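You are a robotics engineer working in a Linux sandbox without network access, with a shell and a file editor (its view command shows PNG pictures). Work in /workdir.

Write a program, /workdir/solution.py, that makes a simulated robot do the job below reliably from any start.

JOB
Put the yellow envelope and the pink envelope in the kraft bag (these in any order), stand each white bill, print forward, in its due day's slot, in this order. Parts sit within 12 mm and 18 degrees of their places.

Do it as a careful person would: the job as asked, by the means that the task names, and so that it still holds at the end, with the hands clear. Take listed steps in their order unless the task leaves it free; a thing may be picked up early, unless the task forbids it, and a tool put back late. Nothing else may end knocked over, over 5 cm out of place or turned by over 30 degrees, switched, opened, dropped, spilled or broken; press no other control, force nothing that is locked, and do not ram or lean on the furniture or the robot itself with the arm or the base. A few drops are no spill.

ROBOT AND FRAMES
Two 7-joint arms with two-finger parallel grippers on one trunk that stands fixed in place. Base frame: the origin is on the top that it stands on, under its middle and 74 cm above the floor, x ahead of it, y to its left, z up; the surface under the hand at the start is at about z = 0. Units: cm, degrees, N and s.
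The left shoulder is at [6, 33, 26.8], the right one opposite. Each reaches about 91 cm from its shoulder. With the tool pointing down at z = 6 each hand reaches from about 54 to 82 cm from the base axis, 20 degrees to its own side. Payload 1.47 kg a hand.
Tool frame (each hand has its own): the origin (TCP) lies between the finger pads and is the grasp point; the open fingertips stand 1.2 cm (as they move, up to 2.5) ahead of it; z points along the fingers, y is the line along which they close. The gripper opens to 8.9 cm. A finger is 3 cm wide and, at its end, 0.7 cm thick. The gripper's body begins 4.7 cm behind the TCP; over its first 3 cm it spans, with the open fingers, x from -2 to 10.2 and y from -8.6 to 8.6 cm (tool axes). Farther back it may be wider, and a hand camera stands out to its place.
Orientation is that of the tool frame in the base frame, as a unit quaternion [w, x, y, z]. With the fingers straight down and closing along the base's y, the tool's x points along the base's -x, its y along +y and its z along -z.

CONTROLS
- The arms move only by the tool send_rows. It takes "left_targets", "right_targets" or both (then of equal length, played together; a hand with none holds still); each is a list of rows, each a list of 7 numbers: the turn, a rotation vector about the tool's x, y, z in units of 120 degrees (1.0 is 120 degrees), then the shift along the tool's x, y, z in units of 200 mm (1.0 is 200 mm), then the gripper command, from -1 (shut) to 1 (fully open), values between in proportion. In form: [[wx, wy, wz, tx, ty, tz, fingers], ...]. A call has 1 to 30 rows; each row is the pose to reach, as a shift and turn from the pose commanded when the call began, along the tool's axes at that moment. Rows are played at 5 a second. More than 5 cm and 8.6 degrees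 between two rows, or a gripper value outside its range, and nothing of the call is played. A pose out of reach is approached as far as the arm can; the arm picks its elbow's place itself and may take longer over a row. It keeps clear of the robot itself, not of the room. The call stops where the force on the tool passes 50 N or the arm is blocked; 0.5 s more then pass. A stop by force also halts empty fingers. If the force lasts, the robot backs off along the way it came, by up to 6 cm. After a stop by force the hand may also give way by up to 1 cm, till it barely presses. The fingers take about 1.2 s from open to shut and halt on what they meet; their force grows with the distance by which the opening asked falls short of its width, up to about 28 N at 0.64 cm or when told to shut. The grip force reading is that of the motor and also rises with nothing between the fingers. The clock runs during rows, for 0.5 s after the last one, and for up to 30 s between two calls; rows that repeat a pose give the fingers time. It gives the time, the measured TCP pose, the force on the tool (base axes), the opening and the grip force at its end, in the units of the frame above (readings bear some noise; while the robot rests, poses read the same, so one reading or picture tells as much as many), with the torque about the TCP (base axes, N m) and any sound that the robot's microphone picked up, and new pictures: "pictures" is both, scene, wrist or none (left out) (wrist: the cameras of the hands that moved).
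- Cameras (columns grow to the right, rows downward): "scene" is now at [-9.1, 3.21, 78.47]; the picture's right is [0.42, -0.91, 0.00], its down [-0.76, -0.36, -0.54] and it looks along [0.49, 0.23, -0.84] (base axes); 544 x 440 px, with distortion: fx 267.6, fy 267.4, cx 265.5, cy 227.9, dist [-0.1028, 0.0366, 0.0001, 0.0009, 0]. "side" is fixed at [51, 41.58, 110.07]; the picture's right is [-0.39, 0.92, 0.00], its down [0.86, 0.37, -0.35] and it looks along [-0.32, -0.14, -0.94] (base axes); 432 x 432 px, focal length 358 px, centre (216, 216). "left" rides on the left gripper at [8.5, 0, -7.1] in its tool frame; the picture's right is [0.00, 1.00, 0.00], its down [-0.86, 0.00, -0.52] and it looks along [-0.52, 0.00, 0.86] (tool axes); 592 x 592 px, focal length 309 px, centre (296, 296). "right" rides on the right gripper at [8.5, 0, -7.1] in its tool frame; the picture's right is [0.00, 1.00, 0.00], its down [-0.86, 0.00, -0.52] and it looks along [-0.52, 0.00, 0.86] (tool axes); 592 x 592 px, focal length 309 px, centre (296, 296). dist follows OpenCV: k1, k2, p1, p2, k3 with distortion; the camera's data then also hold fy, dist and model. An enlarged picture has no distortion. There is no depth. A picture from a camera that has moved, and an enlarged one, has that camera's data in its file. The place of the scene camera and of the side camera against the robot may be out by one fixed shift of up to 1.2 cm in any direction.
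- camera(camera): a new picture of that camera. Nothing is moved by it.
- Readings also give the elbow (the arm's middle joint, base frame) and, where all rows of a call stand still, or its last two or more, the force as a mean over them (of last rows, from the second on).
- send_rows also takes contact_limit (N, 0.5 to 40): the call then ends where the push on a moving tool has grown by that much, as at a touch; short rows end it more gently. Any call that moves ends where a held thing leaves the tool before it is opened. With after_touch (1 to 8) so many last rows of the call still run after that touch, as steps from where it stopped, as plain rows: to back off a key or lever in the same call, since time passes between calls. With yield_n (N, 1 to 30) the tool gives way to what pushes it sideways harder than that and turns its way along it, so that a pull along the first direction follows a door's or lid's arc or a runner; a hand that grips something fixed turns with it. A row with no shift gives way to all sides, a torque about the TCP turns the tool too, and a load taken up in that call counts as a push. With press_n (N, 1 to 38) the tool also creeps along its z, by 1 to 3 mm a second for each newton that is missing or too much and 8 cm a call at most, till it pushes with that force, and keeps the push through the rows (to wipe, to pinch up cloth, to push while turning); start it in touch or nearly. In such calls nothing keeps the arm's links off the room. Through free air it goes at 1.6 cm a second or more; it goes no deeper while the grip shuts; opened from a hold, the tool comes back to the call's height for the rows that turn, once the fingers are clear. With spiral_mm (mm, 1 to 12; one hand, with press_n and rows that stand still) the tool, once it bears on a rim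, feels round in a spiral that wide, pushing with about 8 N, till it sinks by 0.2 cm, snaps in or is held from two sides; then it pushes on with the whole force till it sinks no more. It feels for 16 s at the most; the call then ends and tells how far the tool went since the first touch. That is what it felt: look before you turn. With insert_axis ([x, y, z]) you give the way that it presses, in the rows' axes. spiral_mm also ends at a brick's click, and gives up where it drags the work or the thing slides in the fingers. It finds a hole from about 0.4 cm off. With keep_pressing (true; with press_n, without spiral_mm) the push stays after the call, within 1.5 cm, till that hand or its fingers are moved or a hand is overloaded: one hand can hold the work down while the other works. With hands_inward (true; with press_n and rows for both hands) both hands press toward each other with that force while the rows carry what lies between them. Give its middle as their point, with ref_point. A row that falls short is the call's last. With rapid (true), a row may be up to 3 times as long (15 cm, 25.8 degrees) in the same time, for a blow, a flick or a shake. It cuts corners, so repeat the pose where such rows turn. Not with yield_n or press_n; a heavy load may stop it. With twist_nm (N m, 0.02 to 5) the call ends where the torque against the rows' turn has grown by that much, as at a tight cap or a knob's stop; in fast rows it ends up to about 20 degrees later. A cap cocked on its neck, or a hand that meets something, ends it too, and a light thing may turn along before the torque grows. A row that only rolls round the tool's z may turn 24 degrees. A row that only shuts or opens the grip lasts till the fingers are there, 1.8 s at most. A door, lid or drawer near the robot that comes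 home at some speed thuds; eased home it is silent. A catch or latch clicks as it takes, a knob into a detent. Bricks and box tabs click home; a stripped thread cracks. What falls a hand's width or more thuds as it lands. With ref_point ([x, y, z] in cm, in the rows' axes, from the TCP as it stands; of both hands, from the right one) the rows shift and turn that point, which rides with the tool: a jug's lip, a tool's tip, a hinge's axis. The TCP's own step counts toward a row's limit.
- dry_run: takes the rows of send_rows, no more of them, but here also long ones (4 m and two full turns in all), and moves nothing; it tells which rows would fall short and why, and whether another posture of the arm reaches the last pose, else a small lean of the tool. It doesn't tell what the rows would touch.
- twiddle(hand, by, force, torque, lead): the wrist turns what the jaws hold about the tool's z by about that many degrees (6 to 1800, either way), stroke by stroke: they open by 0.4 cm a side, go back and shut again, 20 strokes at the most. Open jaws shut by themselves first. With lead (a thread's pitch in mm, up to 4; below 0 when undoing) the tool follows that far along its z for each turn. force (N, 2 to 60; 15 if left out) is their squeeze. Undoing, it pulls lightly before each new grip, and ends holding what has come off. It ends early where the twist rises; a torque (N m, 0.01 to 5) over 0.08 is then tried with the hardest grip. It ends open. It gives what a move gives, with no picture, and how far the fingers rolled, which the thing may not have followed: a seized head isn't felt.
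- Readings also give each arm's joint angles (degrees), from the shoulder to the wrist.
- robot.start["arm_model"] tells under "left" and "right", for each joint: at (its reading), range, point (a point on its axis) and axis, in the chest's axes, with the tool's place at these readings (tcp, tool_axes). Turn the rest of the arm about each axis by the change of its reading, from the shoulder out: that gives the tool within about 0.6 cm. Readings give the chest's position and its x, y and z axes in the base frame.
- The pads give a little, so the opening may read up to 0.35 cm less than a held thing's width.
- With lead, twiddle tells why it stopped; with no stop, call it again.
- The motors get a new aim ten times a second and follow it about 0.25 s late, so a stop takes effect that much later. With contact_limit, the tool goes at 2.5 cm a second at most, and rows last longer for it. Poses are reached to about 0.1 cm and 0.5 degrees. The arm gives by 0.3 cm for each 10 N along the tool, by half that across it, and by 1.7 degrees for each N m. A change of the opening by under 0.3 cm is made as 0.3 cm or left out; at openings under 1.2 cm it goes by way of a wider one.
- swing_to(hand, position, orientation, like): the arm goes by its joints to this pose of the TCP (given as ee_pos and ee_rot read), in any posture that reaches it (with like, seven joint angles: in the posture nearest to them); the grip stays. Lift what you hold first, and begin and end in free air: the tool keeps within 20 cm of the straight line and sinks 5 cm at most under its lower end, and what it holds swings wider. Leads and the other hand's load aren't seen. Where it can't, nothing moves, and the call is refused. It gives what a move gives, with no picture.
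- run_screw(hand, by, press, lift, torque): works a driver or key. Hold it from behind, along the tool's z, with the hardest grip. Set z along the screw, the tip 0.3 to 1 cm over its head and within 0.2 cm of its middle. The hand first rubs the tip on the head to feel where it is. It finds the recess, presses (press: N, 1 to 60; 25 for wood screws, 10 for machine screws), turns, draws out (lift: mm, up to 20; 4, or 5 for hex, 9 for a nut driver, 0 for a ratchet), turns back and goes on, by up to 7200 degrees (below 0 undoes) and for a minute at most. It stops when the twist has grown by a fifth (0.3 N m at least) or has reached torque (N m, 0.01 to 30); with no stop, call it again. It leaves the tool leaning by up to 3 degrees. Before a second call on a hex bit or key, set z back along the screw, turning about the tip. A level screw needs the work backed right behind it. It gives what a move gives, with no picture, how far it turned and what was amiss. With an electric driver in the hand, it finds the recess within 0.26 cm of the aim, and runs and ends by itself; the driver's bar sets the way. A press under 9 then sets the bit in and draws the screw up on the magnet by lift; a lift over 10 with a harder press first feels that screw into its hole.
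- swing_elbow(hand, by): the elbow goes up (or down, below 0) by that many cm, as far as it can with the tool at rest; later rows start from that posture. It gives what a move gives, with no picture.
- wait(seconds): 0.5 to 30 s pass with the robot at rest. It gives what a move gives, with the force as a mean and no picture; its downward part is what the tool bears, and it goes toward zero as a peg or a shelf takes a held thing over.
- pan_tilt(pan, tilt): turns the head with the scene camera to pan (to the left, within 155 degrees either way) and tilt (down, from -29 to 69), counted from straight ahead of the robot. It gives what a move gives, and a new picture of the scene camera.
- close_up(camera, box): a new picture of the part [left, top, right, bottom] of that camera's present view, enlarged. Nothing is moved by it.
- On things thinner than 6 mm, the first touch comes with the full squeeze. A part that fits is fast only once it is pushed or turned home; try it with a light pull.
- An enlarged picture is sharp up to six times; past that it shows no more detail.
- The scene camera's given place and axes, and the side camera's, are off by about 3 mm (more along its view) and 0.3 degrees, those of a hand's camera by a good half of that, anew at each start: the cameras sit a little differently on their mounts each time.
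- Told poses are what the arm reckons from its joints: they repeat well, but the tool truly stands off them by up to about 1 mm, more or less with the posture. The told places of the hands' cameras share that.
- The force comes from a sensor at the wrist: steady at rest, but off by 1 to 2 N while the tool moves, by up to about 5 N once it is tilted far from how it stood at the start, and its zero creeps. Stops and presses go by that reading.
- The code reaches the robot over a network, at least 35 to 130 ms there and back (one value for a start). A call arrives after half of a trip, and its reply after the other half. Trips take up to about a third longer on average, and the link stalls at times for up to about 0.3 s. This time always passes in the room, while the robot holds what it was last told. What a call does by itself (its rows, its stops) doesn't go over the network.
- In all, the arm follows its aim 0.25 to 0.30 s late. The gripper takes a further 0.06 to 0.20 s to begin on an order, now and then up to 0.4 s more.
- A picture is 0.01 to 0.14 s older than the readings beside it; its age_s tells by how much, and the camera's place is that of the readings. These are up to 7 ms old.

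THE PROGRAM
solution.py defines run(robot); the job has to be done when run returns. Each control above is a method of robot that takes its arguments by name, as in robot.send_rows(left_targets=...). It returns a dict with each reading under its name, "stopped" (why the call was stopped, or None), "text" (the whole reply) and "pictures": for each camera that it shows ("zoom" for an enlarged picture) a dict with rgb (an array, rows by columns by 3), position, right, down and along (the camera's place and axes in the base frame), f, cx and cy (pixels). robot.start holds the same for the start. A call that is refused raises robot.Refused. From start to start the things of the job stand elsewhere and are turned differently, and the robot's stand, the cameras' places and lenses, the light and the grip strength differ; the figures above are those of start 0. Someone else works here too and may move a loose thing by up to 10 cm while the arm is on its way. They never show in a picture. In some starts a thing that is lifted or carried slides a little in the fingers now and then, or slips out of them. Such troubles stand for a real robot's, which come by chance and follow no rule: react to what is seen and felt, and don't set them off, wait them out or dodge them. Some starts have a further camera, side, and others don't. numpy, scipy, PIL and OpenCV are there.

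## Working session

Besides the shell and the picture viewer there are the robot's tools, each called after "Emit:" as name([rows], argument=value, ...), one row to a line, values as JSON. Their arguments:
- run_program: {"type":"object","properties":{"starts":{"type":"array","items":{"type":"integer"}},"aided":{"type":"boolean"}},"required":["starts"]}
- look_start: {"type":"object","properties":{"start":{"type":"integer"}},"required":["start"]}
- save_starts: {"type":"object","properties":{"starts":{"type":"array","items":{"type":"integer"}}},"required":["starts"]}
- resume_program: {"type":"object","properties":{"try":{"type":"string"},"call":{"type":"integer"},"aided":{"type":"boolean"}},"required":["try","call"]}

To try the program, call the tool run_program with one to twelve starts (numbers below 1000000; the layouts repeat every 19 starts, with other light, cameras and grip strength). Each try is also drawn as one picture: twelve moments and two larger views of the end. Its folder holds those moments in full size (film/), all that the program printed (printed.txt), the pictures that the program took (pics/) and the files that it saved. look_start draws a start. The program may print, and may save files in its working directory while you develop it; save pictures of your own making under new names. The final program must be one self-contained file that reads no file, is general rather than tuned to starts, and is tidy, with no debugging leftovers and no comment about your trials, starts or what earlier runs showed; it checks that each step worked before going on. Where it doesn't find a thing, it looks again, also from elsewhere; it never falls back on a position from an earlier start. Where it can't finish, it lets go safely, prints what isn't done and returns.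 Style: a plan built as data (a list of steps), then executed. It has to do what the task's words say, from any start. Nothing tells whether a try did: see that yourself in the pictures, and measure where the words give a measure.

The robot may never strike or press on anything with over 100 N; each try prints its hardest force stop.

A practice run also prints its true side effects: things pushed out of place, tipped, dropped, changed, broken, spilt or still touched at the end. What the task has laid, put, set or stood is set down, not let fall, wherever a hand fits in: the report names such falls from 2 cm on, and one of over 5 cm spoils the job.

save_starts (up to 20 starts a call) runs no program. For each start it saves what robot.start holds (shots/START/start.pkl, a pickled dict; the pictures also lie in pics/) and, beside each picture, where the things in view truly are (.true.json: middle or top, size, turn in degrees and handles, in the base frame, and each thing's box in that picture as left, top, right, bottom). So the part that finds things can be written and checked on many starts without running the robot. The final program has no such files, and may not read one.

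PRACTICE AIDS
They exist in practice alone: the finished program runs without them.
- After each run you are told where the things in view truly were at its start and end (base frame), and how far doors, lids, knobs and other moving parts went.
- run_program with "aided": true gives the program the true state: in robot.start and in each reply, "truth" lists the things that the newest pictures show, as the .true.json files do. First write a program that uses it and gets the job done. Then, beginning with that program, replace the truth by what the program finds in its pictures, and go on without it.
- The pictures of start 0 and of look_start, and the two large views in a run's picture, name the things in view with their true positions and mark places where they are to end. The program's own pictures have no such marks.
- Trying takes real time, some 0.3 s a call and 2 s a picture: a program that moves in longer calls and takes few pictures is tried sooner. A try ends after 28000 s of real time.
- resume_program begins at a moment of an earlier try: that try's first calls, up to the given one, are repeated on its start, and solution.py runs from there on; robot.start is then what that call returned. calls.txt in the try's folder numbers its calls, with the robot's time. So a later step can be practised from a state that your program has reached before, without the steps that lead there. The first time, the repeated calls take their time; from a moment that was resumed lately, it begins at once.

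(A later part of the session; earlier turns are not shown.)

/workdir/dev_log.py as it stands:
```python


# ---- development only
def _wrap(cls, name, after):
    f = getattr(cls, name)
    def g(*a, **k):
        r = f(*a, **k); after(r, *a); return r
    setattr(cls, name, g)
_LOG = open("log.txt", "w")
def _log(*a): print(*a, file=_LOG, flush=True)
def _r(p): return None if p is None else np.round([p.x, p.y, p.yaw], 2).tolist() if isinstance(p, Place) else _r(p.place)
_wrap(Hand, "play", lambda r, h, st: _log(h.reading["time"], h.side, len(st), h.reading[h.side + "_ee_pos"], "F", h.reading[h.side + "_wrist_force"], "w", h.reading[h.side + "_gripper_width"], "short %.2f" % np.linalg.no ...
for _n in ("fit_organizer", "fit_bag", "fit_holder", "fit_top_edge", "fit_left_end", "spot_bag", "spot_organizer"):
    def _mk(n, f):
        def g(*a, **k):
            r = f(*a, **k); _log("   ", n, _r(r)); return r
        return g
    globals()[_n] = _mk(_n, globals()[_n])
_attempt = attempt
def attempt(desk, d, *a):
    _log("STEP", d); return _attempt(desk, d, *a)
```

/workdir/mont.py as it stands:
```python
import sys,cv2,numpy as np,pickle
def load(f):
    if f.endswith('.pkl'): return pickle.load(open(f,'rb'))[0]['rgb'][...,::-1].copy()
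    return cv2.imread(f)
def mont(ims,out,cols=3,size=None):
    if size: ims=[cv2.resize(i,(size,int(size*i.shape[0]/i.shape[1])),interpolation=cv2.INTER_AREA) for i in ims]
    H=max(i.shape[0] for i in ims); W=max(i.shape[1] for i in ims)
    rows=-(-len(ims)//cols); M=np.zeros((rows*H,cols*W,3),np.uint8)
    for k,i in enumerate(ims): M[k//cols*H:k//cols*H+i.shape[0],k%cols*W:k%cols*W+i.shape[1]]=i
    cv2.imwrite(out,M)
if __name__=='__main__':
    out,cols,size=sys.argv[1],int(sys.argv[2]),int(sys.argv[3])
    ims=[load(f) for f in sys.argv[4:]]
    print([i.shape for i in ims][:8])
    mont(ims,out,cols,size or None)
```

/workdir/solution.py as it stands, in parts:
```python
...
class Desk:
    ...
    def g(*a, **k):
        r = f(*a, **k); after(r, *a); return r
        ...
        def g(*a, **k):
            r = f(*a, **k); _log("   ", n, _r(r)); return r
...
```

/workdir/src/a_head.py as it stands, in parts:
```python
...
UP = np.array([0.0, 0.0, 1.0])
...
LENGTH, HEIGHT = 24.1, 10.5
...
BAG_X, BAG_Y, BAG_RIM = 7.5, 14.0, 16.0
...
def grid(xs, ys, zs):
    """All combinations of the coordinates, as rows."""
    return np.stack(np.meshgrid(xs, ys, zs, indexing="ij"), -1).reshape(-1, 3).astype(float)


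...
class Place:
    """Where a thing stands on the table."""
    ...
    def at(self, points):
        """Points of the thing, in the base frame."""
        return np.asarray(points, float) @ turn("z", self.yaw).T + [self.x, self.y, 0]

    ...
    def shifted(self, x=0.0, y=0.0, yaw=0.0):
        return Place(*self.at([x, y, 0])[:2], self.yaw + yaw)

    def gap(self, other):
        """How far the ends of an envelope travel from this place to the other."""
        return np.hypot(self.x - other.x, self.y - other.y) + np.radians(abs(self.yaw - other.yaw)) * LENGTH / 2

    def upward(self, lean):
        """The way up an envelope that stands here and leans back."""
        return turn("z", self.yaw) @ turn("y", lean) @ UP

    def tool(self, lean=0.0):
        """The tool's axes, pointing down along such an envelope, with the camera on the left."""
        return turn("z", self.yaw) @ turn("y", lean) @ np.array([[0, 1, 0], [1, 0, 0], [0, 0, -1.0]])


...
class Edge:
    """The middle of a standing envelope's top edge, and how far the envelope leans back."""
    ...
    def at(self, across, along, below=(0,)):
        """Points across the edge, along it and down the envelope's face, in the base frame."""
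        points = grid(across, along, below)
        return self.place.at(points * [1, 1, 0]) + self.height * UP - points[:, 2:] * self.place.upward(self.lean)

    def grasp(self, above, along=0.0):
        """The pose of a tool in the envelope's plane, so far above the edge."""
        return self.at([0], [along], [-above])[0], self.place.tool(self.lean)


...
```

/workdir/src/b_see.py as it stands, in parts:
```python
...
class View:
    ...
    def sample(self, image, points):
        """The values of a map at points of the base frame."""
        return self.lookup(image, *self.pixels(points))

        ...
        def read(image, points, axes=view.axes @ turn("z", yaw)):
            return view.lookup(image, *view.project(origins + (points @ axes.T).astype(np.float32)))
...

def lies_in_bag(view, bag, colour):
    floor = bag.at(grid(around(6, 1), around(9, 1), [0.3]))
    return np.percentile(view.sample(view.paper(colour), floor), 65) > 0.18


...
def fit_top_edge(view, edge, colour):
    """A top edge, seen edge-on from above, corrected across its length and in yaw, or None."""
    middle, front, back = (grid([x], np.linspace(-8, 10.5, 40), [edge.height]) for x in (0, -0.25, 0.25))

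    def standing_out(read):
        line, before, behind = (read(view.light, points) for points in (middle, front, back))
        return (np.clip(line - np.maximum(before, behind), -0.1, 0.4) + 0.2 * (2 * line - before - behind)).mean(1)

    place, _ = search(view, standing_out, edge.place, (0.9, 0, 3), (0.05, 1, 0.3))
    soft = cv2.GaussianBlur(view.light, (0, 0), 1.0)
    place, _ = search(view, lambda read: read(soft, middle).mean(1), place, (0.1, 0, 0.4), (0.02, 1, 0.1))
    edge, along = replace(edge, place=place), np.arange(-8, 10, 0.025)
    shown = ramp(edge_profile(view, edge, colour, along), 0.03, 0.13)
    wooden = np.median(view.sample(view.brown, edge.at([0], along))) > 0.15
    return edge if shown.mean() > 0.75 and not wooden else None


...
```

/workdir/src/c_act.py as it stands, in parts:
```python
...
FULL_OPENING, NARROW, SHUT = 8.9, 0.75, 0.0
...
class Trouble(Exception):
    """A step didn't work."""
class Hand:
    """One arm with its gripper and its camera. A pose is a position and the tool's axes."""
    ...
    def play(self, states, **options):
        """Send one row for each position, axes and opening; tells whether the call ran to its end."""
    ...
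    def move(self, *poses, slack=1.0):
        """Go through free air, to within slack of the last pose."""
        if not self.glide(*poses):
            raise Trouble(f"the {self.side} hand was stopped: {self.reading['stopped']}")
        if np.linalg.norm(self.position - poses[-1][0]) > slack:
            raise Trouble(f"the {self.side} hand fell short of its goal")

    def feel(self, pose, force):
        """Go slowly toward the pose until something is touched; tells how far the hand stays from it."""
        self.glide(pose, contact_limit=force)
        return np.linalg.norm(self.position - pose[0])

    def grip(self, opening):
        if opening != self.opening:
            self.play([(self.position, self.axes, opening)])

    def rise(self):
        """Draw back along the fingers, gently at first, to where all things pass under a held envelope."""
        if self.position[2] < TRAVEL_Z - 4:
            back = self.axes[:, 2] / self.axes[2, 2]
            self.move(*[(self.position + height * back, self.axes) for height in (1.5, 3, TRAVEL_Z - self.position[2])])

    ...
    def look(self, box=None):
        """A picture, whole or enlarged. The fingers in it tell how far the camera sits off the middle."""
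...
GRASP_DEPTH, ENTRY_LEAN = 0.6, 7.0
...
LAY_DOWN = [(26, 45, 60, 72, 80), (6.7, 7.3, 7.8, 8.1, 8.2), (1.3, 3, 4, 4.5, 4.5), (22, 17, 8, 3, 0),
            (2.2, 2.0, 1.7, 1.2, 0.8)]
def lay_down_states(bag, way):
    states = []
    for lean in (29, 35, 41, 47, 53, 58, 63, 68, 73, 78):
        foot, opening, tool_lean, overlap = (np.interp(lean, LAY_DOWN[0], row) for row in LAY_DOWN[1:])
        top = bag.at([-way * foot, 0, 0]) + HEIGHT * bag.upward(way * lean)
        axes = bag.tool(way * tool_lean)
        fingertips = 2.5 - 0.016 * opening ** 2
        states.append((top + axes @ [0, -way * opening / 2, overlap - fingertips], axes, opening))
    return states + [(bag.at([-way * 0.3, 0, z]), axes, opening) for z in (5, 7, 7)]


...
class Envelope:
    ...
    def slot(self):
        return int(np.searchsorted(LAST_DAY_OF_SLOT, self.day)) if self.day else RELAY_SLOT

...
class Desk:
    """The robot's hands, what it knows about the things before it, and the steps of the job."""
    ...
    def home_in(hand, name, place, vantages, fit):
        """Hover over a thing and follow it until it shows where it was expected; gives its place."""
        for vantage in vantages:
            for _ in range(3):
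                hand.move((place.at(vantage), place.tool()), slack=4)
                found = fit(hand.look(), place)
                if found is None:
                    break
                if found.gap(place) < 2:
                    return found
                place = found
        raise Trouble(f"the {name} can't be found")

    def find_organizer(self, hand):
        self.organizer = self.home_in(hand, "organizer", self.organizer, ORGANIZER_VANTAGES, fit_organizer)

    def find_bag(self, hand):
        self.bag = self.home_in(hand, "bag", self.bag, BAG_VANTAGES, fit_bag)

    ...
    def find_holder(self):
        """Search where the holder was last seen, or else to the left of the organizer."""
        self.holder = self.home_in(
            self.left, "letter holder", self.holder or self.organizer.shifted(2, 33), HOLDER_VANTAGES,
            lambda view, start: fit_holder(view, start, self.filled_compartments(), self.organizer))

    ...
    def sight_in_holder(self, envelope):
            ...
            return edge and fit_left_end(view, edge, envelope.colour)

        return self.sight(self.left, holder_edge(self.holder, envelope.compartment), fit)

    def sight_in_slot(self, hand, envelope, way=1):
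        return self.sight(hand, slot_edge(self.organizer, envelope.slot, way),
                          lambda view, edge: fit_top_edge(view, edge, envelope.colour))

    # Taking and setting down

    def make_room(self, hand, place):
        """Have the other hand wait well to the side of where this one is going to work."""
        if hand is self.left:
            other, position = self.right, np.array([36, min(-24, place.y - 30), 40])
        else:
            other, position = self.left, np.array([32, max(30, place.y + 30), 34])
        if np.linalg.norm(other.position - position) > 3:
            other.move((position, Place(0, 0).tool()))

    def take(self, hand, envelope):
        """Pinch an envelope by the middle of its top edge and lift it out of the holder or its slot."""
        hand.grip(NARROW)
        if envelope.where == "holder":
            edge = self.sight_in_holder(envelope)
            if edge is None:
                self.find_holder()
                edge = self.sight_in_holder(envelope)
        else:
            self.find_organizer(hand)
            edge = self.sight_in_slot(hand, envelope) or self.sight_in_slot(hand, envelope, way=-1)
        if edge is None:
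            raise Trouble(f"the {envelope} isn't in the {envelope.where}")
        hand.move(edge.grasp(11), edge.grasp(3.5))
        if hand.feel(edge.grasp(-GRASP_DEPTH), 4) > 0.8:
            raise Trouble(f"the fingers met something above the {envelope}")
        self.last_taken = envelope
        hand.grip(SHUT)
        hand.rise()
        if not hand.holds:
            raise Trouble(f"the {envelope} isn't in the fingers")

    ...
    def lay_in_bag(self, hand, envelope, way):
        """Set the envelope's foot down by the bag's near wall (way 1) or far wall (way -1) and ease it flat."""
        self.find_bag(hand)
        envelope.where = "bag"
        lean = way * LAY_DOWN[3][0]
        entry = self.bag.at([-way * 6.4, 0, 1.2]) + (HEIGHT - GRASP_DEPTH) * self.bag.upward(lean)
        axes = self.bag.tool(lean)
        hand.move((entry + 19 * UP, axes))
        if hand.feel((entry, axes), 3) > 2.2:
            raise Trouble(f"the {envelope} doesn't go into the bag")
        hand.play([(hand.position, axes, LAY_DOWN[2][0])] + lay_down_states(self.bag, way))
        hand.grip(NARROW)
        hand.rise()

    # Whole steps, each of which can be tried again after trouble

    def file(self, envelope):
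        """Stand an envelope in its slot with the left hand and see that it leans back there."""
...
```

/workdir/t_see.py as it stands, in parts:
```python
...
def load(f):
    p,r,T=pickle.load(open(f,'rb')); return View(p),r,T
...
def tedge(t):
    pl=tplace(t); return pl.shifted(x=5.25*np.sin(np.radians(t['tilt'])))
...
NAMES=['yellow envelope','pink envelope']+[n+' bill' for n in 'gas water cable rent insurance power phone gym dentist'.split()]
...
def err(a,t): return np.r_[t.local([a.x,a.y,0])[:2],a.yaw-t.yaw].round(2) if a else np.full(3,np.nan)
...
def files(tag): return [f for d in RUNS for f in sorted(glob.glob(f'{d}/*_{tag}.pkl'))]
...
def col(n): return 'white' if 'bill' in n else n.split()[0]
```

Emit:
run_program(starts=[11,0,12,16], aided=false)

```text
start 11: the program ran to its end; ended at 297 s after 186 calls; force stops 0; side effects: none; picture: runs/014_start11/film.png
truly, at the start (base frame, cm): yellow envelope middle [15.5, 59.6, 6.4], turned -96.0 degrees; kraft bag middle [42.8, -7.5, 6.4]; pink envelope middle [17.7, 59.1, 6.8], turned -96.0 degrees; rent bill middle [26.5, 58.8, 8.4], turned -96.0 degrees; phone bill middle [33.0, 58.0, 9.6], turned -96.0 degrees; water bill middle [22.1, 58.8, 7.6], turned -96.0 degrees; dentist bill middle [37.4, 57.7, 10.4], turned -96.0 degrees; power bill middle [30.8, 58.2, 9.2], turned -96.0 degrees; gym bill middle [35.2, 57.3, 10.0], turned -96.0 degrees; gas bill middle [19.9, 59.6, 7.2], turned -96.0 degrees; insurance bill middle [28.6, 57.9, 8.8], turned -96.0 degrees; cable bill middle [24.3, 58.7, 8.0], turned -96.0 degrees; letter holder middle [25.8, 58.6, 4.9], turned -96.0 degrees
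truly, at the end (base frame, cm): yellow envelope middle [40.3, -7.2, 0.1], turned -89.0 degrees; kraft bag middle [42.5, -7.5, 6.4]; pink envelope middle [44.7, -7.1, 0.2], turned -89.0 degrees; rent bill middle [26.8, 25.1, 6.4], turned -90.0 degrees; phone bill middle [29.3, 25.0, 6.9], turned -90.0 degrees; water bill middle [31.6, 25.0, 7.4], turned -90.0 degrees; dentist bill middle [34.0, 25.1, 7.9], turned -90.0 degrees; power bill middle [36.4, 25.1, 8.4], turned -90.0 degrees; gym bill middle [38.8, 25.0, 8.9], turned -90.0 degrees; gas bill middle [41.2, 25.0, 9.4], turned -90.0 degrees; insurance bill middle [43.6, 25.1, 9.9], turned -90.0 degrees; cable bill middle [46.0, 25.1, 10.4], turned -90.0 degrees; bill organizer middle [35.8, 25.0, 5.0], turned -90.0 degrees; top panel middle [42.7, -36.5, 6.6], turned -90.0 degrees; short upright middle [28.9, -30.2, 3.6], turned -90.0 degrees; back panel middle [38.1, -36.5, 3.6], turned -90.0 degrees
The mail is sorted.

start 0: the program ran to its end; ended at 306 s after 186 calls; force stops 0; side effects: pink envelope was let fall 2 cm into its place; picture: runs/014_start0/film.png
truly, at the start (base frame, cm): yellow envelope middle [10.2, 57.8, 6.4], turned -115.0 degrees; kraft bag middle [37.8, -12.5, 6.4]; pink envelope middle [12.1, 56.6, 6.8], turned -115.0 degrees; rent bill middle [20.4, 53.5, 8.4], turned -115.0 degrees; phone bill middle [26.3, 50.6, 9.6], turned -115.0 degrees; water bill middle [16.1, 54.8, 7.6], turned -115.0 degrees; dentist bill middle [30.3, 48.9, 10.4], turned -115.0 degrees; power bill middle [24.3, 51.5, 9.2], turned -115.0 degrees; gym bill middle [28.1, 49.2, 10.0], turned -115.0 degrees; gas bill middle [14.4, 56.3, 7.2], turned -115.0 degrees; insurance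 bill middle [22.1, 51.9, 8.8], turned -115.0 degrees; cable bill middle [18.2, 54.0, 8.0], turned -115.0 degrees; bill organizer middle [30.8, 20.0, 5.0], turned -90.0 degrees; letter holder middle [19.6, 53.5, 4.9], turned -115.0 degrees
truly, at the end (base frame, cm): yellow envelope middle [36.2, -12.0, 0.1], turned -91.0 degrees; kraft bag middle [38.2, -12.7, 6.4]; pink envelope middle [39.2, -12.3, 0.3], turned -90.0 degrees; rent bill middle [21.9, 20.0, 6.4], turned -90.0 degrees; phone bill middle [24.2, 19.9, 6.9], turned -90.0 degrees; water bill middle [26.7, 19.9, 7.4], turned -90.0 degrees; dentist bill middle [29.0, 20.1, 7.9], turned -90.0 degrees; power bill middle [31.5, 19.9, 8.4], turned -90.0 degrees; gym bill middle [33.9, 19.9, 8.9], turned -90.0 degrees; gas bill middle [36.3, 19.9, 9.4], turned -90.0 degrees; insurance bill middle [38.7, 20.0, 9.9], turned -90.0 degrees; cable bill middle [41.1, 19.9, 10.4], turned -90.0 degrees; bill organizer middle [30.8, 20.0, 5.0], turned -90.0 degrees; top panel middle [37.7, -41.5, 6.6], turned -90.0 degrees; short upright middle [23.9, -35.2, 3.6], turned -90.0 degrees; back panel middle [33.1, -41.5, 3.6], turned -90.0 degrees
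The mail is sorted.

start 12: the program ran to its end; ended at 352 s after 224 calls; force stops 0; side effects: none; picture: runs/014_start12/film.png
truly, at the start (base frame, cm): yellow envelope middle [16.2, 48.7, 6.4], turned -92.0 degrees; kraft bag middle [42.8, -17.5, 6.4]; pink envelope middle [18.4, 48.3, 6.8], turned -92.0 degrees; rent bill middle [27.2, 48.7, 8.4], turned -92.0 degrees; phone bill middle [33.8, 48.3, 9.6], turned -92.0 degrees; water bill middle [22.8, 48.3, 7.6], turned -92.0 degrees; dentist bill middle [38.2, 48.4, 10.4], turned -92.0 degrees; power bill middle [31.6, 48.4, 9.2], turned -92.0 degrees; gym bill middle [36.0, 47.7, 10.0], turned -92.0 degrees; gas bill middle [20.6, 48.9, 7.2], turned -92.0 degrees; insurance bill middle [29.4, 47.9, 8.8], turned -92.0 degrees; cable bill middle [25.0, 48.3, 8.0], turned -92.0 degrees; bill organizer middle [35.8, 15.0, 5.0], turned -90.0 degrees; letter holder middle [26.5, 48.4, 4.9], turned -92.0 degrees
truly, at the end (base frame, cm): yellow envelope middle [40.9, -18.3, 0.1], turned -92.0 degrees; kraft bag middle [42.5, -17.4, 6.4]; pink envelope middle [44.4, -17.2, 0.3], turned -91.0 degrees; rent bill middle [26.8, 15.1, 6.4], turned -90.0 degrees; phone bill middle [29.3, 15.0, 6.9], turned -90.0 degrees; water bill middle [31.7, 15.0, 7.4], turned -90.0 degrees; dentist bill middle [34.1, 15.1, 7.9], turned -90.0 degrees; power bill middle [36.5, 15.0, 8.4], turned -90.0 degrees; gym bill middle [38.8, 15.2, 8.9], turned -90.0 degrees; gas bill middle [41.3, 15.1, 9.4], turned -90.0 degrees; insurance bill middle [43.6, 15.0, 9.9], turned -90.0 degrees; cable bill middle [45.9, 15.0, 10.4], turned -90.0 degrees; bill organizer middle [35.8, 15.0, 5.0], turned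 -90.0 degrees; short upright middle [28.9, -40.2, 3.6], turned -90.0 degrees; top panel middle [42.7, -46.5, 6.6], turned -90.0 degrees; back panel middle [38.1, -46.5, 3.6], turned -90.0 degrees
The mail is sorted.

start 16: the program ran to its end; ended at 346 s after 223 calls; force stops 0; side effects: none; picture: runs/014_start16/film.png
truly, at the start (base frame, cm): yellow envelope middle [18.7, 25.3, 6.4], turned -89.0 degrees; kraft bag middle [42.8, -37.5, 6.4]; pink envelope middle [20.9, 25.1, 6.8], turned -89.0 degrees; rent bill middle [29.7, 25.9, 8.4], turned -89.0 degrees; phone bill middle [36.3, 25.8, 9.6], turned -89.0 degrees; water bill middle [25.3, 25.3, 7.6], turned -89.0 degrees; dentist bill middle [40.7, 26.0, 10.4], turned -89.0 degrees; power bill middle [34.1, 25.8, 9.2], turned -89.0 degrees; gym bill middle [38.5, 25.3, 10.0], turned -89.0 degrees; gas bill middle [23.1, 25.8, 7.2], turned -89.0 degrees; insurance bill middle [31.9, 25.2, 8.8], turned -89.0 degrees; cable bill middle [27.5, 25.4, 8.0], turned -89.0 degrees; bill organizer middle [35.8, -5.0, 5.0], turned -90.0 degrees; letter holder middle [29.0, 25.5, 4.9], turned -89.0 degrees
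truly, at the end (base frame, cm): yellow envelope middle [40.8, -37.5, 0.1], turned -91.0 degrees; kraft bag middle [42.5, -37.5, 6.4]; pink envelope middle [44.2, -37.6, 0.3], turned -89.0 degrees; rent bill middle [26.8, -5.1, 6.4], turned -90.0 degrees; phone bill middle [29.2, -5.0, 6.9], turned -90.0 degrees; water bill middle [31.6, -4.9, 7.4], turned -90.0 degrees; dentist bill middle [34.0, -5.1, 7.9], turned -90.0 degrees; power bill middle [36.4, -5.0, 8.4], turned -90.0 degrees; gym bill middle [38.8, -5.0, 8.9], turned -90.0 degrees; gas bill middle [41.2, -5.1, 9.4], turned -90.0 degrees; insurance bill middle [43.6, -5.0, 9.9], turned -90.0 degrees; cable bill middle [46.0, -5.0, 10.4], turned -90.0 degrees; bill organizer middle [35.8, -5.0, 5.0], turned -90.0 degrees; letter holder middle [29.1, 25.5, 4.9], turned -89.0 degrees; short upright middle [28.9, -60.2, 3.6], turned -90.0 degrees
The mail is sorted.
```

```bash
cd /workdir && awk '/STEP put the yellow/,/STEP stand the bill due on day 1 /' runs/014_start0/log.txt | cut -c1-170; for d in runs/014_*; do echo $d; grep -c "None" $d/log.txt; grep -A2 "fit_bag" $d/log.txt | grep -v "^--" | grep -A2 fit_bag | grep "fit_bag"| tr '\n' ' '; echo; done
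```

```text
STEP put the yellow envelope in the bag
18.9 right 6 [35.91, -42.0, 40.04] F [-0.3, 0.2, 0.1] w 0.85 short 0.10  []
20.4 left 4 [14.5, 58.0, 27.74] F [0.1, -0.3, 0.1] w 0.76 short 0.08  []
    fit_top_edge [11.24, 57.77, -24.62]
    fit_left_end [11.16, 57.61, -24.62]
22.2 left 5 [11.65, 57.24, 15.02] F [0.1, -0.2, 0.1] w 0.76 short 0.13  []
24.7 left 2 [11.04, 57.76, 10.97] F [0.1, -0.1, 0.5] w 0.76 short 0.11  []
26.1 left 1 [11.06, 57.76, 10.98] F [1.2, -0.6, 0.6] w 0.16 short 0.02  []
28.2 left 7 [14.32, 56.19, 31.06] F [0.0, -0.6, 0.2] w 0.16 short 0.15  []
32.4 left 17 [37.0, -6.96, 42.25] F [-0.2, -0.4, 0.1] w 0.16 short 0.25  []
    fit_bag [37.89, -12.07, 0.33]
34.2 left 5 [35.12, -12.04, 29.3] F [0.0, -0.4, 0.0] w 0.16 short 0.12  []
42.6 left 6 [35.32, -11.98, 10.49] F [0.0, -0.2, 0.1] w 0.16 short 0.20  []
46.1 left 14 [37.63, -12.08, 7.0] F [0.1, -0.3, 0.3] w 4.49 short 0.04  []
47.6 left 1 [37.64, -12.08, 6.99] F [-0.2, -0.2, 0.1] w 0.81 short 0.01  []
49.8 left 8 [37.87, -12.08, 31.0] F [0.2, -0.3, 0.1] w 0.81 short 0.04  []
51.4 left 4 [37.83, -7.11, 41.97] F [-0.3, -0.6, 0.1] w 0.81 short 0.05  []
    fit_bag [36.74, -12.08, 0.5]
STEP put the pink envelope in the bag
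55.8 left 17 [16.27, 57.0, 27.73] F [0.0, -0.2, 0.3] w 0.81 short 0.12  []
    fit_top_edge [13.24, 56.85, -24.62]
    fit_left_end [13.06, 56.46, -24.62]
57.6 left 5 [13.65, 56.28, 15.44] F [0.0, -0.3, 0.2] w 0.81 short 0.08  []
60.1 left 2 [12.95, 56.51, 11.42] F [0.0, -0.4, 0.2] w 0.81 short 0.03  []
61.6 left 1 [12.95, 56.5, 11.41] F [-0.3, -0.3, 0.2] w 0.16 short 0.01  []
63.6 left 7 [16.13, 55.02, 31.02] F [0.0, -0.3, -0.3] w 0.16 short 0.08  []
67.5 left 16 [36.44, -7.26, 41.65] F [0.1, -0.5, -0.3] w 0.16 short 0.47  []
    fit_bag [36.98, -12.09, 0.17]
69.3 left 5 [39.74, -11.92, 29.36] F [-0.1, -0.6, 0.1] w 0.16 short 0.18  []
77.8 left 6 [39.56, -12.15, 10.34] F [0.1, -0.5, 0.0] w 0.16 short 0.13  []
81.2 left 14 [37.36, -12.05, 7.05] F [-0.2, -0.6, 0.1] w 4.53 short 0.10  []
82.7 left 1 [37.25, -12.08, 7.07] F [-0.1, -0.5, 0.4] w 0.64 short 0.12  []
85.0 left 8 [37.06, -11.96, 30.99] F [0.0, -0.6, 0.2] w 0.64 short 0.06  []
86.6 left 4 [36.96, -7.08, 41.98] F [0.2, -0.6, 0.1] w 0.64 short 0.02  []
    fit_bag [38.33, -12.28, -0.67]
STEP stand the bill due on day 1 in its slot
runs/014_start0
0
    fit_bag [37.89, -12.07, 0.33]     fit_bag [36.74, -12.08, 0.5]     fit_bag [36.98, -12.09, 0.17]     fit_bag [38.33, -12.28, -0.67] 
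runs/014_start11
0
    fit_bag [42.65, -7.4, 0.33]     fit_bag [41.6, -7.51, 0.17]     fit_bag [41.59, -7.35, 0.0]     fit_bag [42.38, -7.42, 0.83] 
runs/014_start12
0
    fit_bag [42.76, -17.95, 0.33]     fit_bag [41.4, -17.11, 0.67]     fit_bag [41.49, -17.15, -0.0]     fit_bag [42.46, -17.01, -0.17] 
runs/014_start16
0
    fit_bag [42.75, -37.59, 0.17]     fit_bag [41.6, -37.48, 0.5]     fit_bag [41.59, -37.54, 0.5]     fit_bag [42.51, -37.59, 0.17] 
```

```bash
cd /workdir && grep -n " 6[3-9]\.[0-9] s\| 7[0-9]\.[0-9] s\| 8[0-2]\.[0-9] s" runs/014_start0/calls.txt; cat > exp_tail.py <<'EOF'


def run(robot):
    desk = Desk(robot); hand = desk.left; hand.opening = SHUT; hand.symmetry[70] = 1e-6
    desk.bag = Place(36.98, -12.09, 0.17); way = -1
    def show(tag):
        t = hand.reading["truth"]; t = t["things"] if isinstance(t, dict) else t
        T = {x["name"]: x for x in t}; e = T.get("pink envelope"); b = T.get("kraft bag")
        print(tag, hand.reading["left_ee_pos"], hand.reading["left_gripper_width"], e and (e["centre"], e.get("tilt"), e["foot_top_z"]), b and b["centre"][:2])
    lean = way * 22
    entry = desk.bag.at([-way * 6.4, 0, FOOT]) + (HEIGHT - GRASP_DEPTH) * desk.bag.upward(lean); axes = desk.bag.tool(lean)
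    hand.move((entry + 19 * UP, axes)); hand.feel((entry, axes), 3); show("in")
    S = [(hand.position, axes, 1.3)] + lay_down_states(desk.bag, way)
    for i, s in enumerate(S[:-2]):
        hand.play([s]); show(i)
FOOT = 1.2
EOF
cat src/a_head.py src/b_see.py src/c_act.py exp_tail.py > solution.py; head -5 runs/014_start0/calls.txt
```

```text
37:37 63.6 s send_rows
38:38 67.5 s send_rows
39:39 67.6 s camera
40:40 69.3 s send_rows
41:41 77.8 s send_rows
42:42 81.2 s send_rows
43:43 82.7 s send_rows
1 2.0 s swing_to
2 4.1 s send_rows
3 6.3 s swing_to
4 8.3 s send_rows
5 9.7 s pan_tilt
```

Emit:
resume_program(try="runs/014_start0", call=39, aided=true)

```text
start 0: the program ran to its end; ended at 93 s after 14 calls; force stops 0; side effects: junk bag is still touched; picture: runs/015_start0/film.png
truly, at the start (base frame, cm): yellow envelope middle [10.2, 57.8, 6.4], turned -115.0 degrees; kraft bag middle [37.8, -12.5, 6.4]; pink envelope middle [12.1, 56.6, 6.8], turned -115.0 degrees; rent bill middle [20.4, 53.5, 8.4], turned -115.0 degrees; phone bill middle [26.3, 50.6, 9.6], turned -115.0 degrees; water bill middle [16.1, 54.8, 7.6], turned -115.0 degrees; dentist bill middle [30.3, 48.9, 10.4], turned -115.0 degrees; power bill middle [24.3, 51.5, 9.2], turned -115.0 degrees; gym bill middle [28.1, 49.2, 10.0], turned -115.0 degrees; gas bill middle [14.4, 56.3, 7.2], turned -115.0 degrees; insurance bill middle [22.1, 51.9, 8.8], turned -115.0 degrees; cable bill middle [18.2, 54.0, 8.0], turned -115.0 degrees; bill organizer middle [30.8, 20.0, 5.0], turned -90.0 degrees; letter holder middle [19.6, 53.5, 4.9], turned -115.0 degrees
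truly, at the end (base frame, cm): yellow envelope middle [36.1, -12.3, 0.1], turned -90.0 degrees; kraft bag middle [38.2, -12.5, 6.4]; pink envelope middle [40.1, -12.2, 0.3], turned -90.0 degrees; rent bill middle [20.3, 53.5, 8.4], turned -115.0 degrees; phone bill middle [26.3, 50.6, 9.6], turned -115.0 degrees; water bill middle [16.1, 54.9, 7.6], turned -115.0 degrees; dentist bill middle [30.3, 48.9, 10.4], turned -115.0 degrees; power bill middle [24.3, 51.5, 9.2], turned -115.0 degrees; gym bill middle [28.1, 49.2, 10.0], turned -115.0 degrees; gas bill middle [14.3, 56.2, 7.2], turned -115.0 degrees; insurance bill middle [22.1, 52.0, 8.8], turned -115.0 degrees; cable bill middle [18.2, 54.0, 8.0], turned -115.0 degrees; short upright middle [23.9, -35.2, 3.6], turned -90.0 degrees; top panel middle [37.7, -41.5, 6.6], turned -90.0 degrees; back panel middle [33.1, -41.5, 3.6], turned -90.0 degrees; panel stand middle [30.8, -41.5, 1.2], turned -90.0 degrees
in [39.67, -12.09, 10.28] 0.16 ([41.4, -12.4, 5.9], 22, [1.0, 10.8]) [36.8, -12.5]
0 [39.67, -12.09, 10.28] 1.29 ([40.9, -12.3, 5.1], 16, [0.0, 10.2]) [36.8, -12.5]
1 [39.31, -12.05, 9.81] 1.61 ([40.5, -12.3, 4.9], 22, [0.0, 9.8]) [36.8, -12.5]
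2 [38.81, -12.13, 9.29] 2.07 ([40.2, -12.3, 4.7], 28, [0.0, 9.4]) [36.8, -12.5]
3 [38.41, -12.1, 8.58] 2.6 ([39.8, -12.2, 4.5], 33, [0.1, 9.0]) [36.8, -12.5]
4 [38.07, -12.1, 8.04] 3.08 ([39.6, -12.2, 4.2], 38, [0.0, 8.5]) [36.9, -12.5]
5 [37.79, -12.06, 7.09] 3.47 ([39.4, -12.2, 4.0], 42, [0.0, 7.9]) [36.9, -12.5]
6 [37.66, -12.08, 6.39] 3.91 ([39.4, -12.2, 3.7], 47, [0.0, 7.3]) [36.9, -12.5]
7 [37.41, -12.12, 5.68] 4.21 ([39.6, -12.2, 3.1], 55, [0.0, 6.2]) [37.0, -12.5]
8 [37.34, -12.1, 4.96] 4.21 ([39.9, -12.2, 2.5], 63, [0.0, 5.0]) [37.2, -12.5]
9 [37.24, -12.15, 4.21] 4.6 ([39.9, -12.3, 1.9], 70, [0.0, 3.8]) [37.8, -12.5]
10 [37.11, -12.02, 3.44] 4.53 ([40.1, -12.2, 0.3], 90, [0.2, 0.4]) [38.2, -12.5]
11 [37.29, -12.09, 4.92] 4.53 ([40.1, -12.2, 0.3], 90, [0.2, 0.4]) [38.2, -12.5]
```

```bash
cd /workdir && python - <<'EOF'
s=open('src/c_act.py').read()
s=s.replace("for lean in (29, 35, 41, 47, 53, 58, 63, 68, 73, 78):","for lean in np.linspace(28, 79, 21):")
s=s.replace("self.bag.at([-way * 6.4, 0, 1.2])","self.bag.at([-way * 6.4, 0, 0.5])")
s=s.replace("if hand.feel((entry, axes), 3) > 2.2:","if hand.feel((entry, axes), 3) > 2.8:")
open('src/c_act.py','w').write(s)
s=open('exp_tail.py').read()
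s=s.replace("""    for i, s in enumerate(S[:-2]):
        hand.play([s]); show(i)
FOOT = 1.2""","""    hand.play(S[:17]); show(16)
    for i, s in enumerate(S[17:-1]):
        hand.play([s]); show(i+17)
    hand.grip(NARROW); hand.rise()
FOOT = 0.5""")
open('exp_tail.py','w').write(s)
EOF
cat src/a_head.py src/b_see.py src/c_act.py exp_tail.py > solution.py
```

```text
(no output)
```

Emit:
resume_program(try="runs/014_start0", call=39, aided=true)

```text
start 0: the program ran to its end; ended at 92 s after 12 calls; force stops 0; side effects: none; picture: runs/016_start0/film.png
truly, at the start (base frame, cm): yellow envelope middle [10.2, 57.8, 6.4], turned -115.0 degrees; kraft bag middle [37.8, -12.5, 6.4]; pink envelope middle [12.1, 56.6, 6.8], turned -115.0 degrees; rent bill middle [20.4, 53.5, 8.4], turned -115.0 degrees; phone bill middle [26.3, 50.6, 9.6], turned -115.0 degrees; water bill middle [16.1, 54.8, 7.6], turned -115.0 degrees; dentist bill middle [30.3, 48.9, 10.4], turned -115.0 degrees; power bill middle [24.3, 51.5, 9.2], turned -115.0 degrees; gym bill middle [28.1, 49.2, 10.0], turned -115.0 degrees; gas bill middle [14.4, 56.3, 7.2], turned -115.0 degrees; insurance bill middle [22.1, 51.9, 8.8], turned -115.0 degrees; cable bill middle [18.2, 54.0, 8.0], turned -115.0 degrees; bill organizer middle [30.8, 20.0, 5.0], turned -90.0 degrees; letter holder middle [19.6, 53.5, 4.9], turned -115.0 degrees
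truly, at the end (base frame, cm): yellow envelope middle [35.8, -12.2, 0.1], turned -89.0 degrees; kraft bag middle [37.9, -12.4, 6.4]; pink envelope middle [40.1, -12.2, 0.3], turned -90.0 degrees; rent bill middle [20.3, 53.5, 8.4], turned -115.0 degrees; phone bill middle [26.3, 50.6, 9.6], turned -115.0 degrees; water bill middle [16.1, 54.9, 7.6], turned -115.0 degrees; dentist bill middle [30.3, 48.9, 10.4], turned -115.0 degrees; power bill middle [24.3, 51.5, 9.2], turned -115.0 degrees; gym bill middle [28.1, 49.2, 10.0], turned -115.0 degrees; gas bill middle [14.3, 56.2, 7.2], turned -115.0 degrees; insurance bill middle [22.1, 52.0, 8.8], turned -115.0 degrees; cable bill middle [18.2, 54.0, 8.0], turned -115.0 degrees; top panel middle [37.7, -41.5, 6.6], turned -90.0 degrees; back panel middle [33.1, -41.5, 3.6], turned -90.0 degrees; short upright middle [28.5, -41.5, 3.6], turned -90.0 degrees; short upright middle [23.9, -35.2, 3.6], turned -90.0 degrees
in [39.59, -12.12, 9.62] 0.16 ([41.4, -12.4, 5.3], 22, [0.3, 10.2]) [36.8, -12.5]
16 [37.4, -12.12, 5.3] 4.37 ([39.9, -12.4, 2.6], 62, [0.0, 5.1]) [37.1, -12.5]
17 [37.39, -12.11, 4.77] 4.37 ([40.1, -12.3, 2.2], 66, [0.0, 4.4]) [37.5, -12.4]
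18 [37.25, -12.1, 4.44] 4.37 ([40.1, -12.3, 1.9], 71, [0.0, 3.7]) [37.5, -12.4]
19 [37.24, -12.11, 4.08] 4.37 ([40.2, -12.3, 1.5], 75, [0.0, 2.9]) [37.8, -12.4]
20 [37.1, -12.0, 3.65] 4.37 ([40.1, -12.2, 1.0], 80, [0.0, 2.0]) [37.8, -12.4]
21 [37.1, -12.16, 3.35] 4.37 ([40.1, -12.2, 0.3], 90, [0.2, 0.4]) [37.8, -12.4]
22 [37.29, -12.05, 4.98] 4.37 ([40.1, -12.2, 0.3], 90, [0.2, 0.4]) [37.9, -12.4]
23 [37.26, -12.05, 7.05] 4.37 ([40.1, -12.2, 0.3], 90, [0.2, 0.4]) [37.9, -12.4]
```

```bash
cd /workdir && cat > t12.py <<'EOF'
from t_see import *
E=[]
for f in files('near_*'):
    v,r,T=load(f); n=[n_ for n_ in NAMES if n_[:4]==f[-8:-4]][0]; t=T[n]
    e=Edge(tedge(t),t['centre'][2]+5.17,t['tilt']); g=fit_top_edge(v,e,col(n))
    if g is None: print('none',f)
    else: E.append(err(g.place,e.place))
print(len(E),np.std(E,0),np.abs(E).max(0))
EOF
python t12.py; python - <<'EOF'
s=open('/workdir/exp_tail.py').read()
a=s.index('    S = [(hand')
s=s[:a]+'''    hand.look()
FOOT = 0.5
'''
open('/workdir/exp_tail2.py','w').write(s)
EOF
cat src/a_head.py src/b_see.py src/c_act.py exp_tail2.py > solution.py
```

```text
none runs/008_start6/019_near_pink.pkl
none runs/012_start31/020_near_pink.pkl
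none runs/012_start32/041_near_dent.pkl
109 [0.16 0.   0.24] [0.39 0.   0.5 ]
```

Emit:
resume_program(try="runs/014_start0", call=39, aided=true)

```text
start 0: the program ran to its end; ended at 78 s after 3 calls; force stops 0; side effects: junk offer is still touched; picture: runs/017_start0/film.png
truly, at the start (base frame, cm): yellow envelope middle [10.2, 57.8, 6.4], turned -115.0 degrees; kraft bag middle [37.8, -12.5, 6.4]; pink envelope middle [12.1, 56.6, 6.8], turned -115.0 degrees; rent bill middle [20.4, 53.5, 8.4], turned -115.0 degrees; phone bill middle [26.3, 50.6, 9.6], turned -115.0 degrees; water bill middle [16.1, 54.8, 7.6], turned -115.0 degrees; dentist bill middle [30.3, 48.9, 10.4], turned -115.0 degrees; power bill middle [24.3, 51.5, 9.2], turned -115.0 degrees; gym bill middle [28.1, 49.2, 10.0], turned -115.0 degrees; gas bill middle [14.4, 56.3, 7.2], turned -115.0 degrees; insurance bill middle [22.1, 51.9, 8.8], turned -115.0 degrees; cable bill middle [18.2, 54.0, 8.0], turned -115.0 degrees; bill organizer middle [30.8, 20.0, 5.0], turned -90.0 degrees; letter holder middle [19.6, 53.5, 4.9], turned -115.0 degrees
truly, at the end (base frame, cm): yellow envelope middle [34.8, -12.3, 0.1], turned -90.0 degrees; kraft bag middle [36.8, -12.5, 6.4]; pink envelope middle [41.4, -12.4, 5.3], turned -90.0 degrees; rent bill middle [20.3, 53.5, 8.4], turned -115.0 degrees; phone bill middle [26.3, 50.6, 9.6], turned -115.0 degrees; water bill middle [16.1, 54.9, 7.6], turned -115.0 degrees; dentist bill middle [30.3, 48.9, 10.4], turned -115.0 degrees; power bill middle [24.3, 51.5, 9.2], turned -115.0 degrees; gym bill middle [28.1, 49.2, 10.0], turned -115.0 degrees; gas bill middle [14.3, 56.2, 7.2], turned -115.0 degrees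; insurance bill middle [22.1, 52.0, 8.8], turned -115.0 degrees; cable bill middle [18.2, 54.0, 8.0], turned -115.0 degrees; short upright middle [23.9, -35.2, 3.6], turned -90.0 degrees; top panel middle [37.7, -41.5, 6.6], turned -90.0 degrees; back panel middle [33.1, -41.5, 3.6], turned -90.0 degrees; panel stand middle [30.8, -41.5, 1.2], turned -90.0 degrees
in [39.59, -12.12, 9.62] 0.16 ([41.4, -12.4, 5.3], 22, [0.3, 10.2]) [36.8, -12.5]
```

```bash
cd /workdir && ls runs/017_start0/pics | tail -4; python mont.py my/m1.png 2 592 $(ls runs/017_start0/pics/*left.png | tail -1) runs/008_start6/019_near_pink.pkl runs/012_start31/020_near_pink.pkl runs/012_start32/041_near_dent.pkl
```

```text
051_left.json
051_left.png
055_left.json
055_left.png
[(592, 592, 3), (592, 592, 3), (592, 592, 3), (592, 592, 3)]
```

View /workdir/my/m1.png

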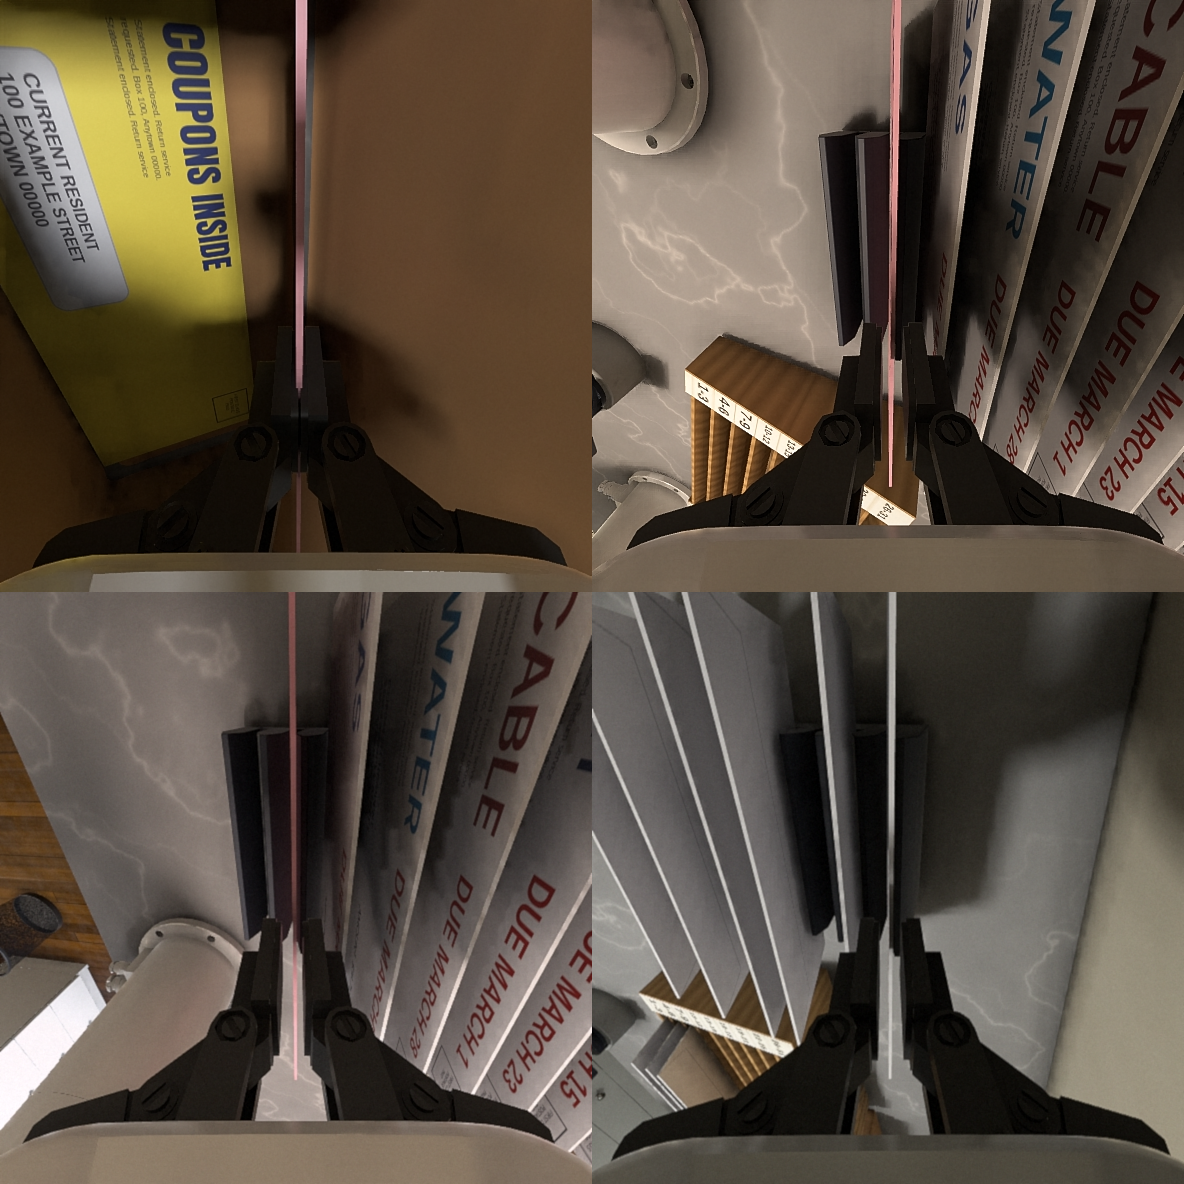

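```bash
cd /workdir && python - <<'EOF'
s=open('src/b_see.py').read()
def rep(a,b,n=1):
    global s
    assert s.count(a)==n,(a,s.count(a)); s=s.replace(a,b)
rep("np.arange(-8, 10, 0.025)","np.arange(-1, 10, 0.025)")
rep('''def lies_in_bag(''','''def by_bag_wall(view, bag, way):
    """Whether a picture from within the bag shows its near wall (way 1) or far wall (way -1)."""
    wall = bag.at(grid([-way * BAG_X], np.arange(0, 10), np.arange(3, 8)))
    return view.sample(view.brown, wall).mean() > 0.4


def lies_in_bag(''')
open('src/b_see.py','w').write(s)
s=open('src/c_act.py').read()
a=s.index('    def take(self, hand'); b=s.index('        if hand.feel(edge.grasp(-GRASP')
s=s[:a]+'''    def take(self, hand, envelope):
        """Pinch an envelope by the middle of its top edge and lift it out of the holder or its slot."""
        hand.grip(NARROW)
        for _ in range(2):
            hand.rise()
            edge = self.find_edge(hand, envelope)
            hand.move(edge.grasp(11), edge.grasp(5.5))
            close = fit_top_edge(hand.look(), edge, envelope.colour)
            if close and close.place.gap(edge.place) < 0.4:
                break
'''+s[b:]
rep('''    # Taking and setting down
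''','''    def find_edge(self, hand, envelope):
        if envelope.where == "holder":
            edge = self.sight_in_holder(envelope)
            if edge is None:
                self.find_holder()
                edge = self.sight_in_holder(envelope)
        else:
            self.find_organizer(hand)
            edge = self.sight_in_slot(hand, envelope) or self.sight_in_slot(hand, envelope, way=-1)
        if edge is None:
            raise Trouble(f"the {envelope} isn't in the {envelope.where}")
        return edge

    # Taking and setting down
''')
a=s.index('        self.find_bag(hand)\n        envelope.where = "bag"'); b=s.index('        hand.play([(hand.position, axes, LAY')
s=s[:a]+'''        lean = way * LAY_DOWN[3][0]
        for _ in range(2):
            hand.rise()
            self.find_bag(hand)
            envelope.where = "bag"
            entry = self.bag.at([-way * 6.4, 0, 0.5]) + (HEIGHT - GRASP_DEPTH) * self.bag.upward(lean)
            axes = self.bag.tool(lean)
            hand.move((entry + 19.5 * UP, axes))
            if hand.feel((entry, axes), 3) > 2.8:
                raise Trouble(f"the {envelope} doesn't go into the bag")
            if by_bag_wall(hand.look(), self.bag, way):
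                break
'''+s[b:]
open('src/c_act.py','w').write(s)
EOF
python t12.py; python t11.py 2>&1 | cut -c1-30 | tail -11
cat > dev_fault.py <<'EOF'


# ---- fault injection
_state = {"step": "", "n": 0, "desk": None}
_attempt2 = attempt
def _once(key):
    if key in _state: return False
    _state[key] = 1; return True
def _truth(hand, key):
    t = hand.reading.get("truth") or []; t = t["things"] if isinstance(t, dict) else t
    return [(x["name"], x["centre"], x.get("tilt"), x.get("foot_top_z")) for x in t if key in x["name"]]
_NAME = {1: "rent", 5: "phone", 9: "water", 11: "dentist", 15: "power", 16: "gym", 20: "gas", 23: "insur", 28: "cable"}
def attempt(desk, d, action, *a):
    _state["step"] = d; _state["desk"] = desk; env = next((x for x in a if isinstance(x, Envelope)), None); _state["env"] = env
    if env and _once(d):
        if d.startswith("pass the yellow"): desk.holder = desk.holder.shifted(6.6, 0); desk.organizer = desk.organizer.shifted(7, -7, 8)
        if d.startswith("put the yellow"): desk.organizer = desk.organizer.shifted(-8, 5); desk.bag = desk.bag.shifted(8, 6, 15)
        if d.startswith("pass the pink"): desk.holder = desk.holder.shifted(-5, -7, 10)
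        if d.startswith("put the pink"): desk.bag = desk.bag.shifted(-9, -3)
    r = _attempt2(desk, d, action, *a)
    if env and env.day: _log("TRUTH", _truth(desk.left, _NAME[env.day]))
    return r
_fo = Desk.find_organizer
def _find_organizer(self, hand):
    _fo(self, hand); env = _state["env"]
    if env and env.day and hand.holds and (env.day == 28 or _once(("org", env.day))):
        self.organizer = self.organizer.shifted(*{1: (0, 0.75), 5: (0, -1.5), 9: (1.2, 0), 11: (0.5, 0), 15: (-0.5, 0), 28: (1.2, 0)}.get(env.day, (0, 0)))
Desk.find_organizer = _find_organizer
_rise = Hand.rise
def _rise2(self):
    env = _state.get("env")
    if env and env.day == 16 and self.holds and _once("slip16"):
        self.move((self.position - 2.5 * self.axes[:, 2], self.axes)); self.grip(NARROW); self.move((self.position - 3 * self.axes[:, 2], self.axes)); self.grip(SHUT)
    _rise(self)
Hand.rise = _rise2
_feel = Hand.feel
def _feel2(self, pose, force):
    env = _state.get("env")
    if env and env.day == 20 and self.holds and _once("slip20"):
        self.move((self.position + 4 * self.axes[:, 2], self.axes)); self.grip(NARROW); self.move((self.position - 2 * self.axes[:, 2], self.axes)); self.grip(SHUT)
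        raise Trouble("injected slip")
    r = _feel(self, pose, force)
    if env and env.day and self.holds: _log("TRUTH feel", _truth(self, _NAME[env.day]))
    return r
Hand.feel = _feel2
_li = Desk.lower_into
def _lower(hand, edge):
    global ENTRY_LEAN
    env = _state.get("env")
    ENTRY_LEAN = -7.0 if env and env.day == 23 and _once("lean23") else 7.0
    return _li(hand, edge)
Desk.lower_into = staticmethod(_lower)
EOF
cat src/a_head.py src/b_see.py src/c_act.py dev_log.py dev_fault.py > solution.py && python -c "import ast;ast.parse(open('solution.py').read())"
```

```text
none runs/008_start0/019_near_pink.pkl
none runs/008_start6/019_near_pink.pkl
none runs/012_start27/020_near_pink.pkl
none runs/012_start31/020_near_pink.pkl
none runs/012_start33/020_near_pink.pkl
none runs/012_start34/020_near_pink.pkl
106 [0.16 0.   0.24] [0.39 0.   0.5 ]
  for k,L in D.items(): L=np.a
holder yellow  16 16 [ 0.    0
relay yellow   16 16 [ 0.    0
holder pink    16 16 [ 0.    0
holder ghost   160 117 [ 0.   
relay pink     16 16 [ 0.    0
holder white   144 144 [ 0.   
stood yellow   16 16 [ 0.    0
ghost          64 0 [nan nan n
stood pink     16 16 [ 0.    0
stood white    48 48 [ 0.   -0
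```

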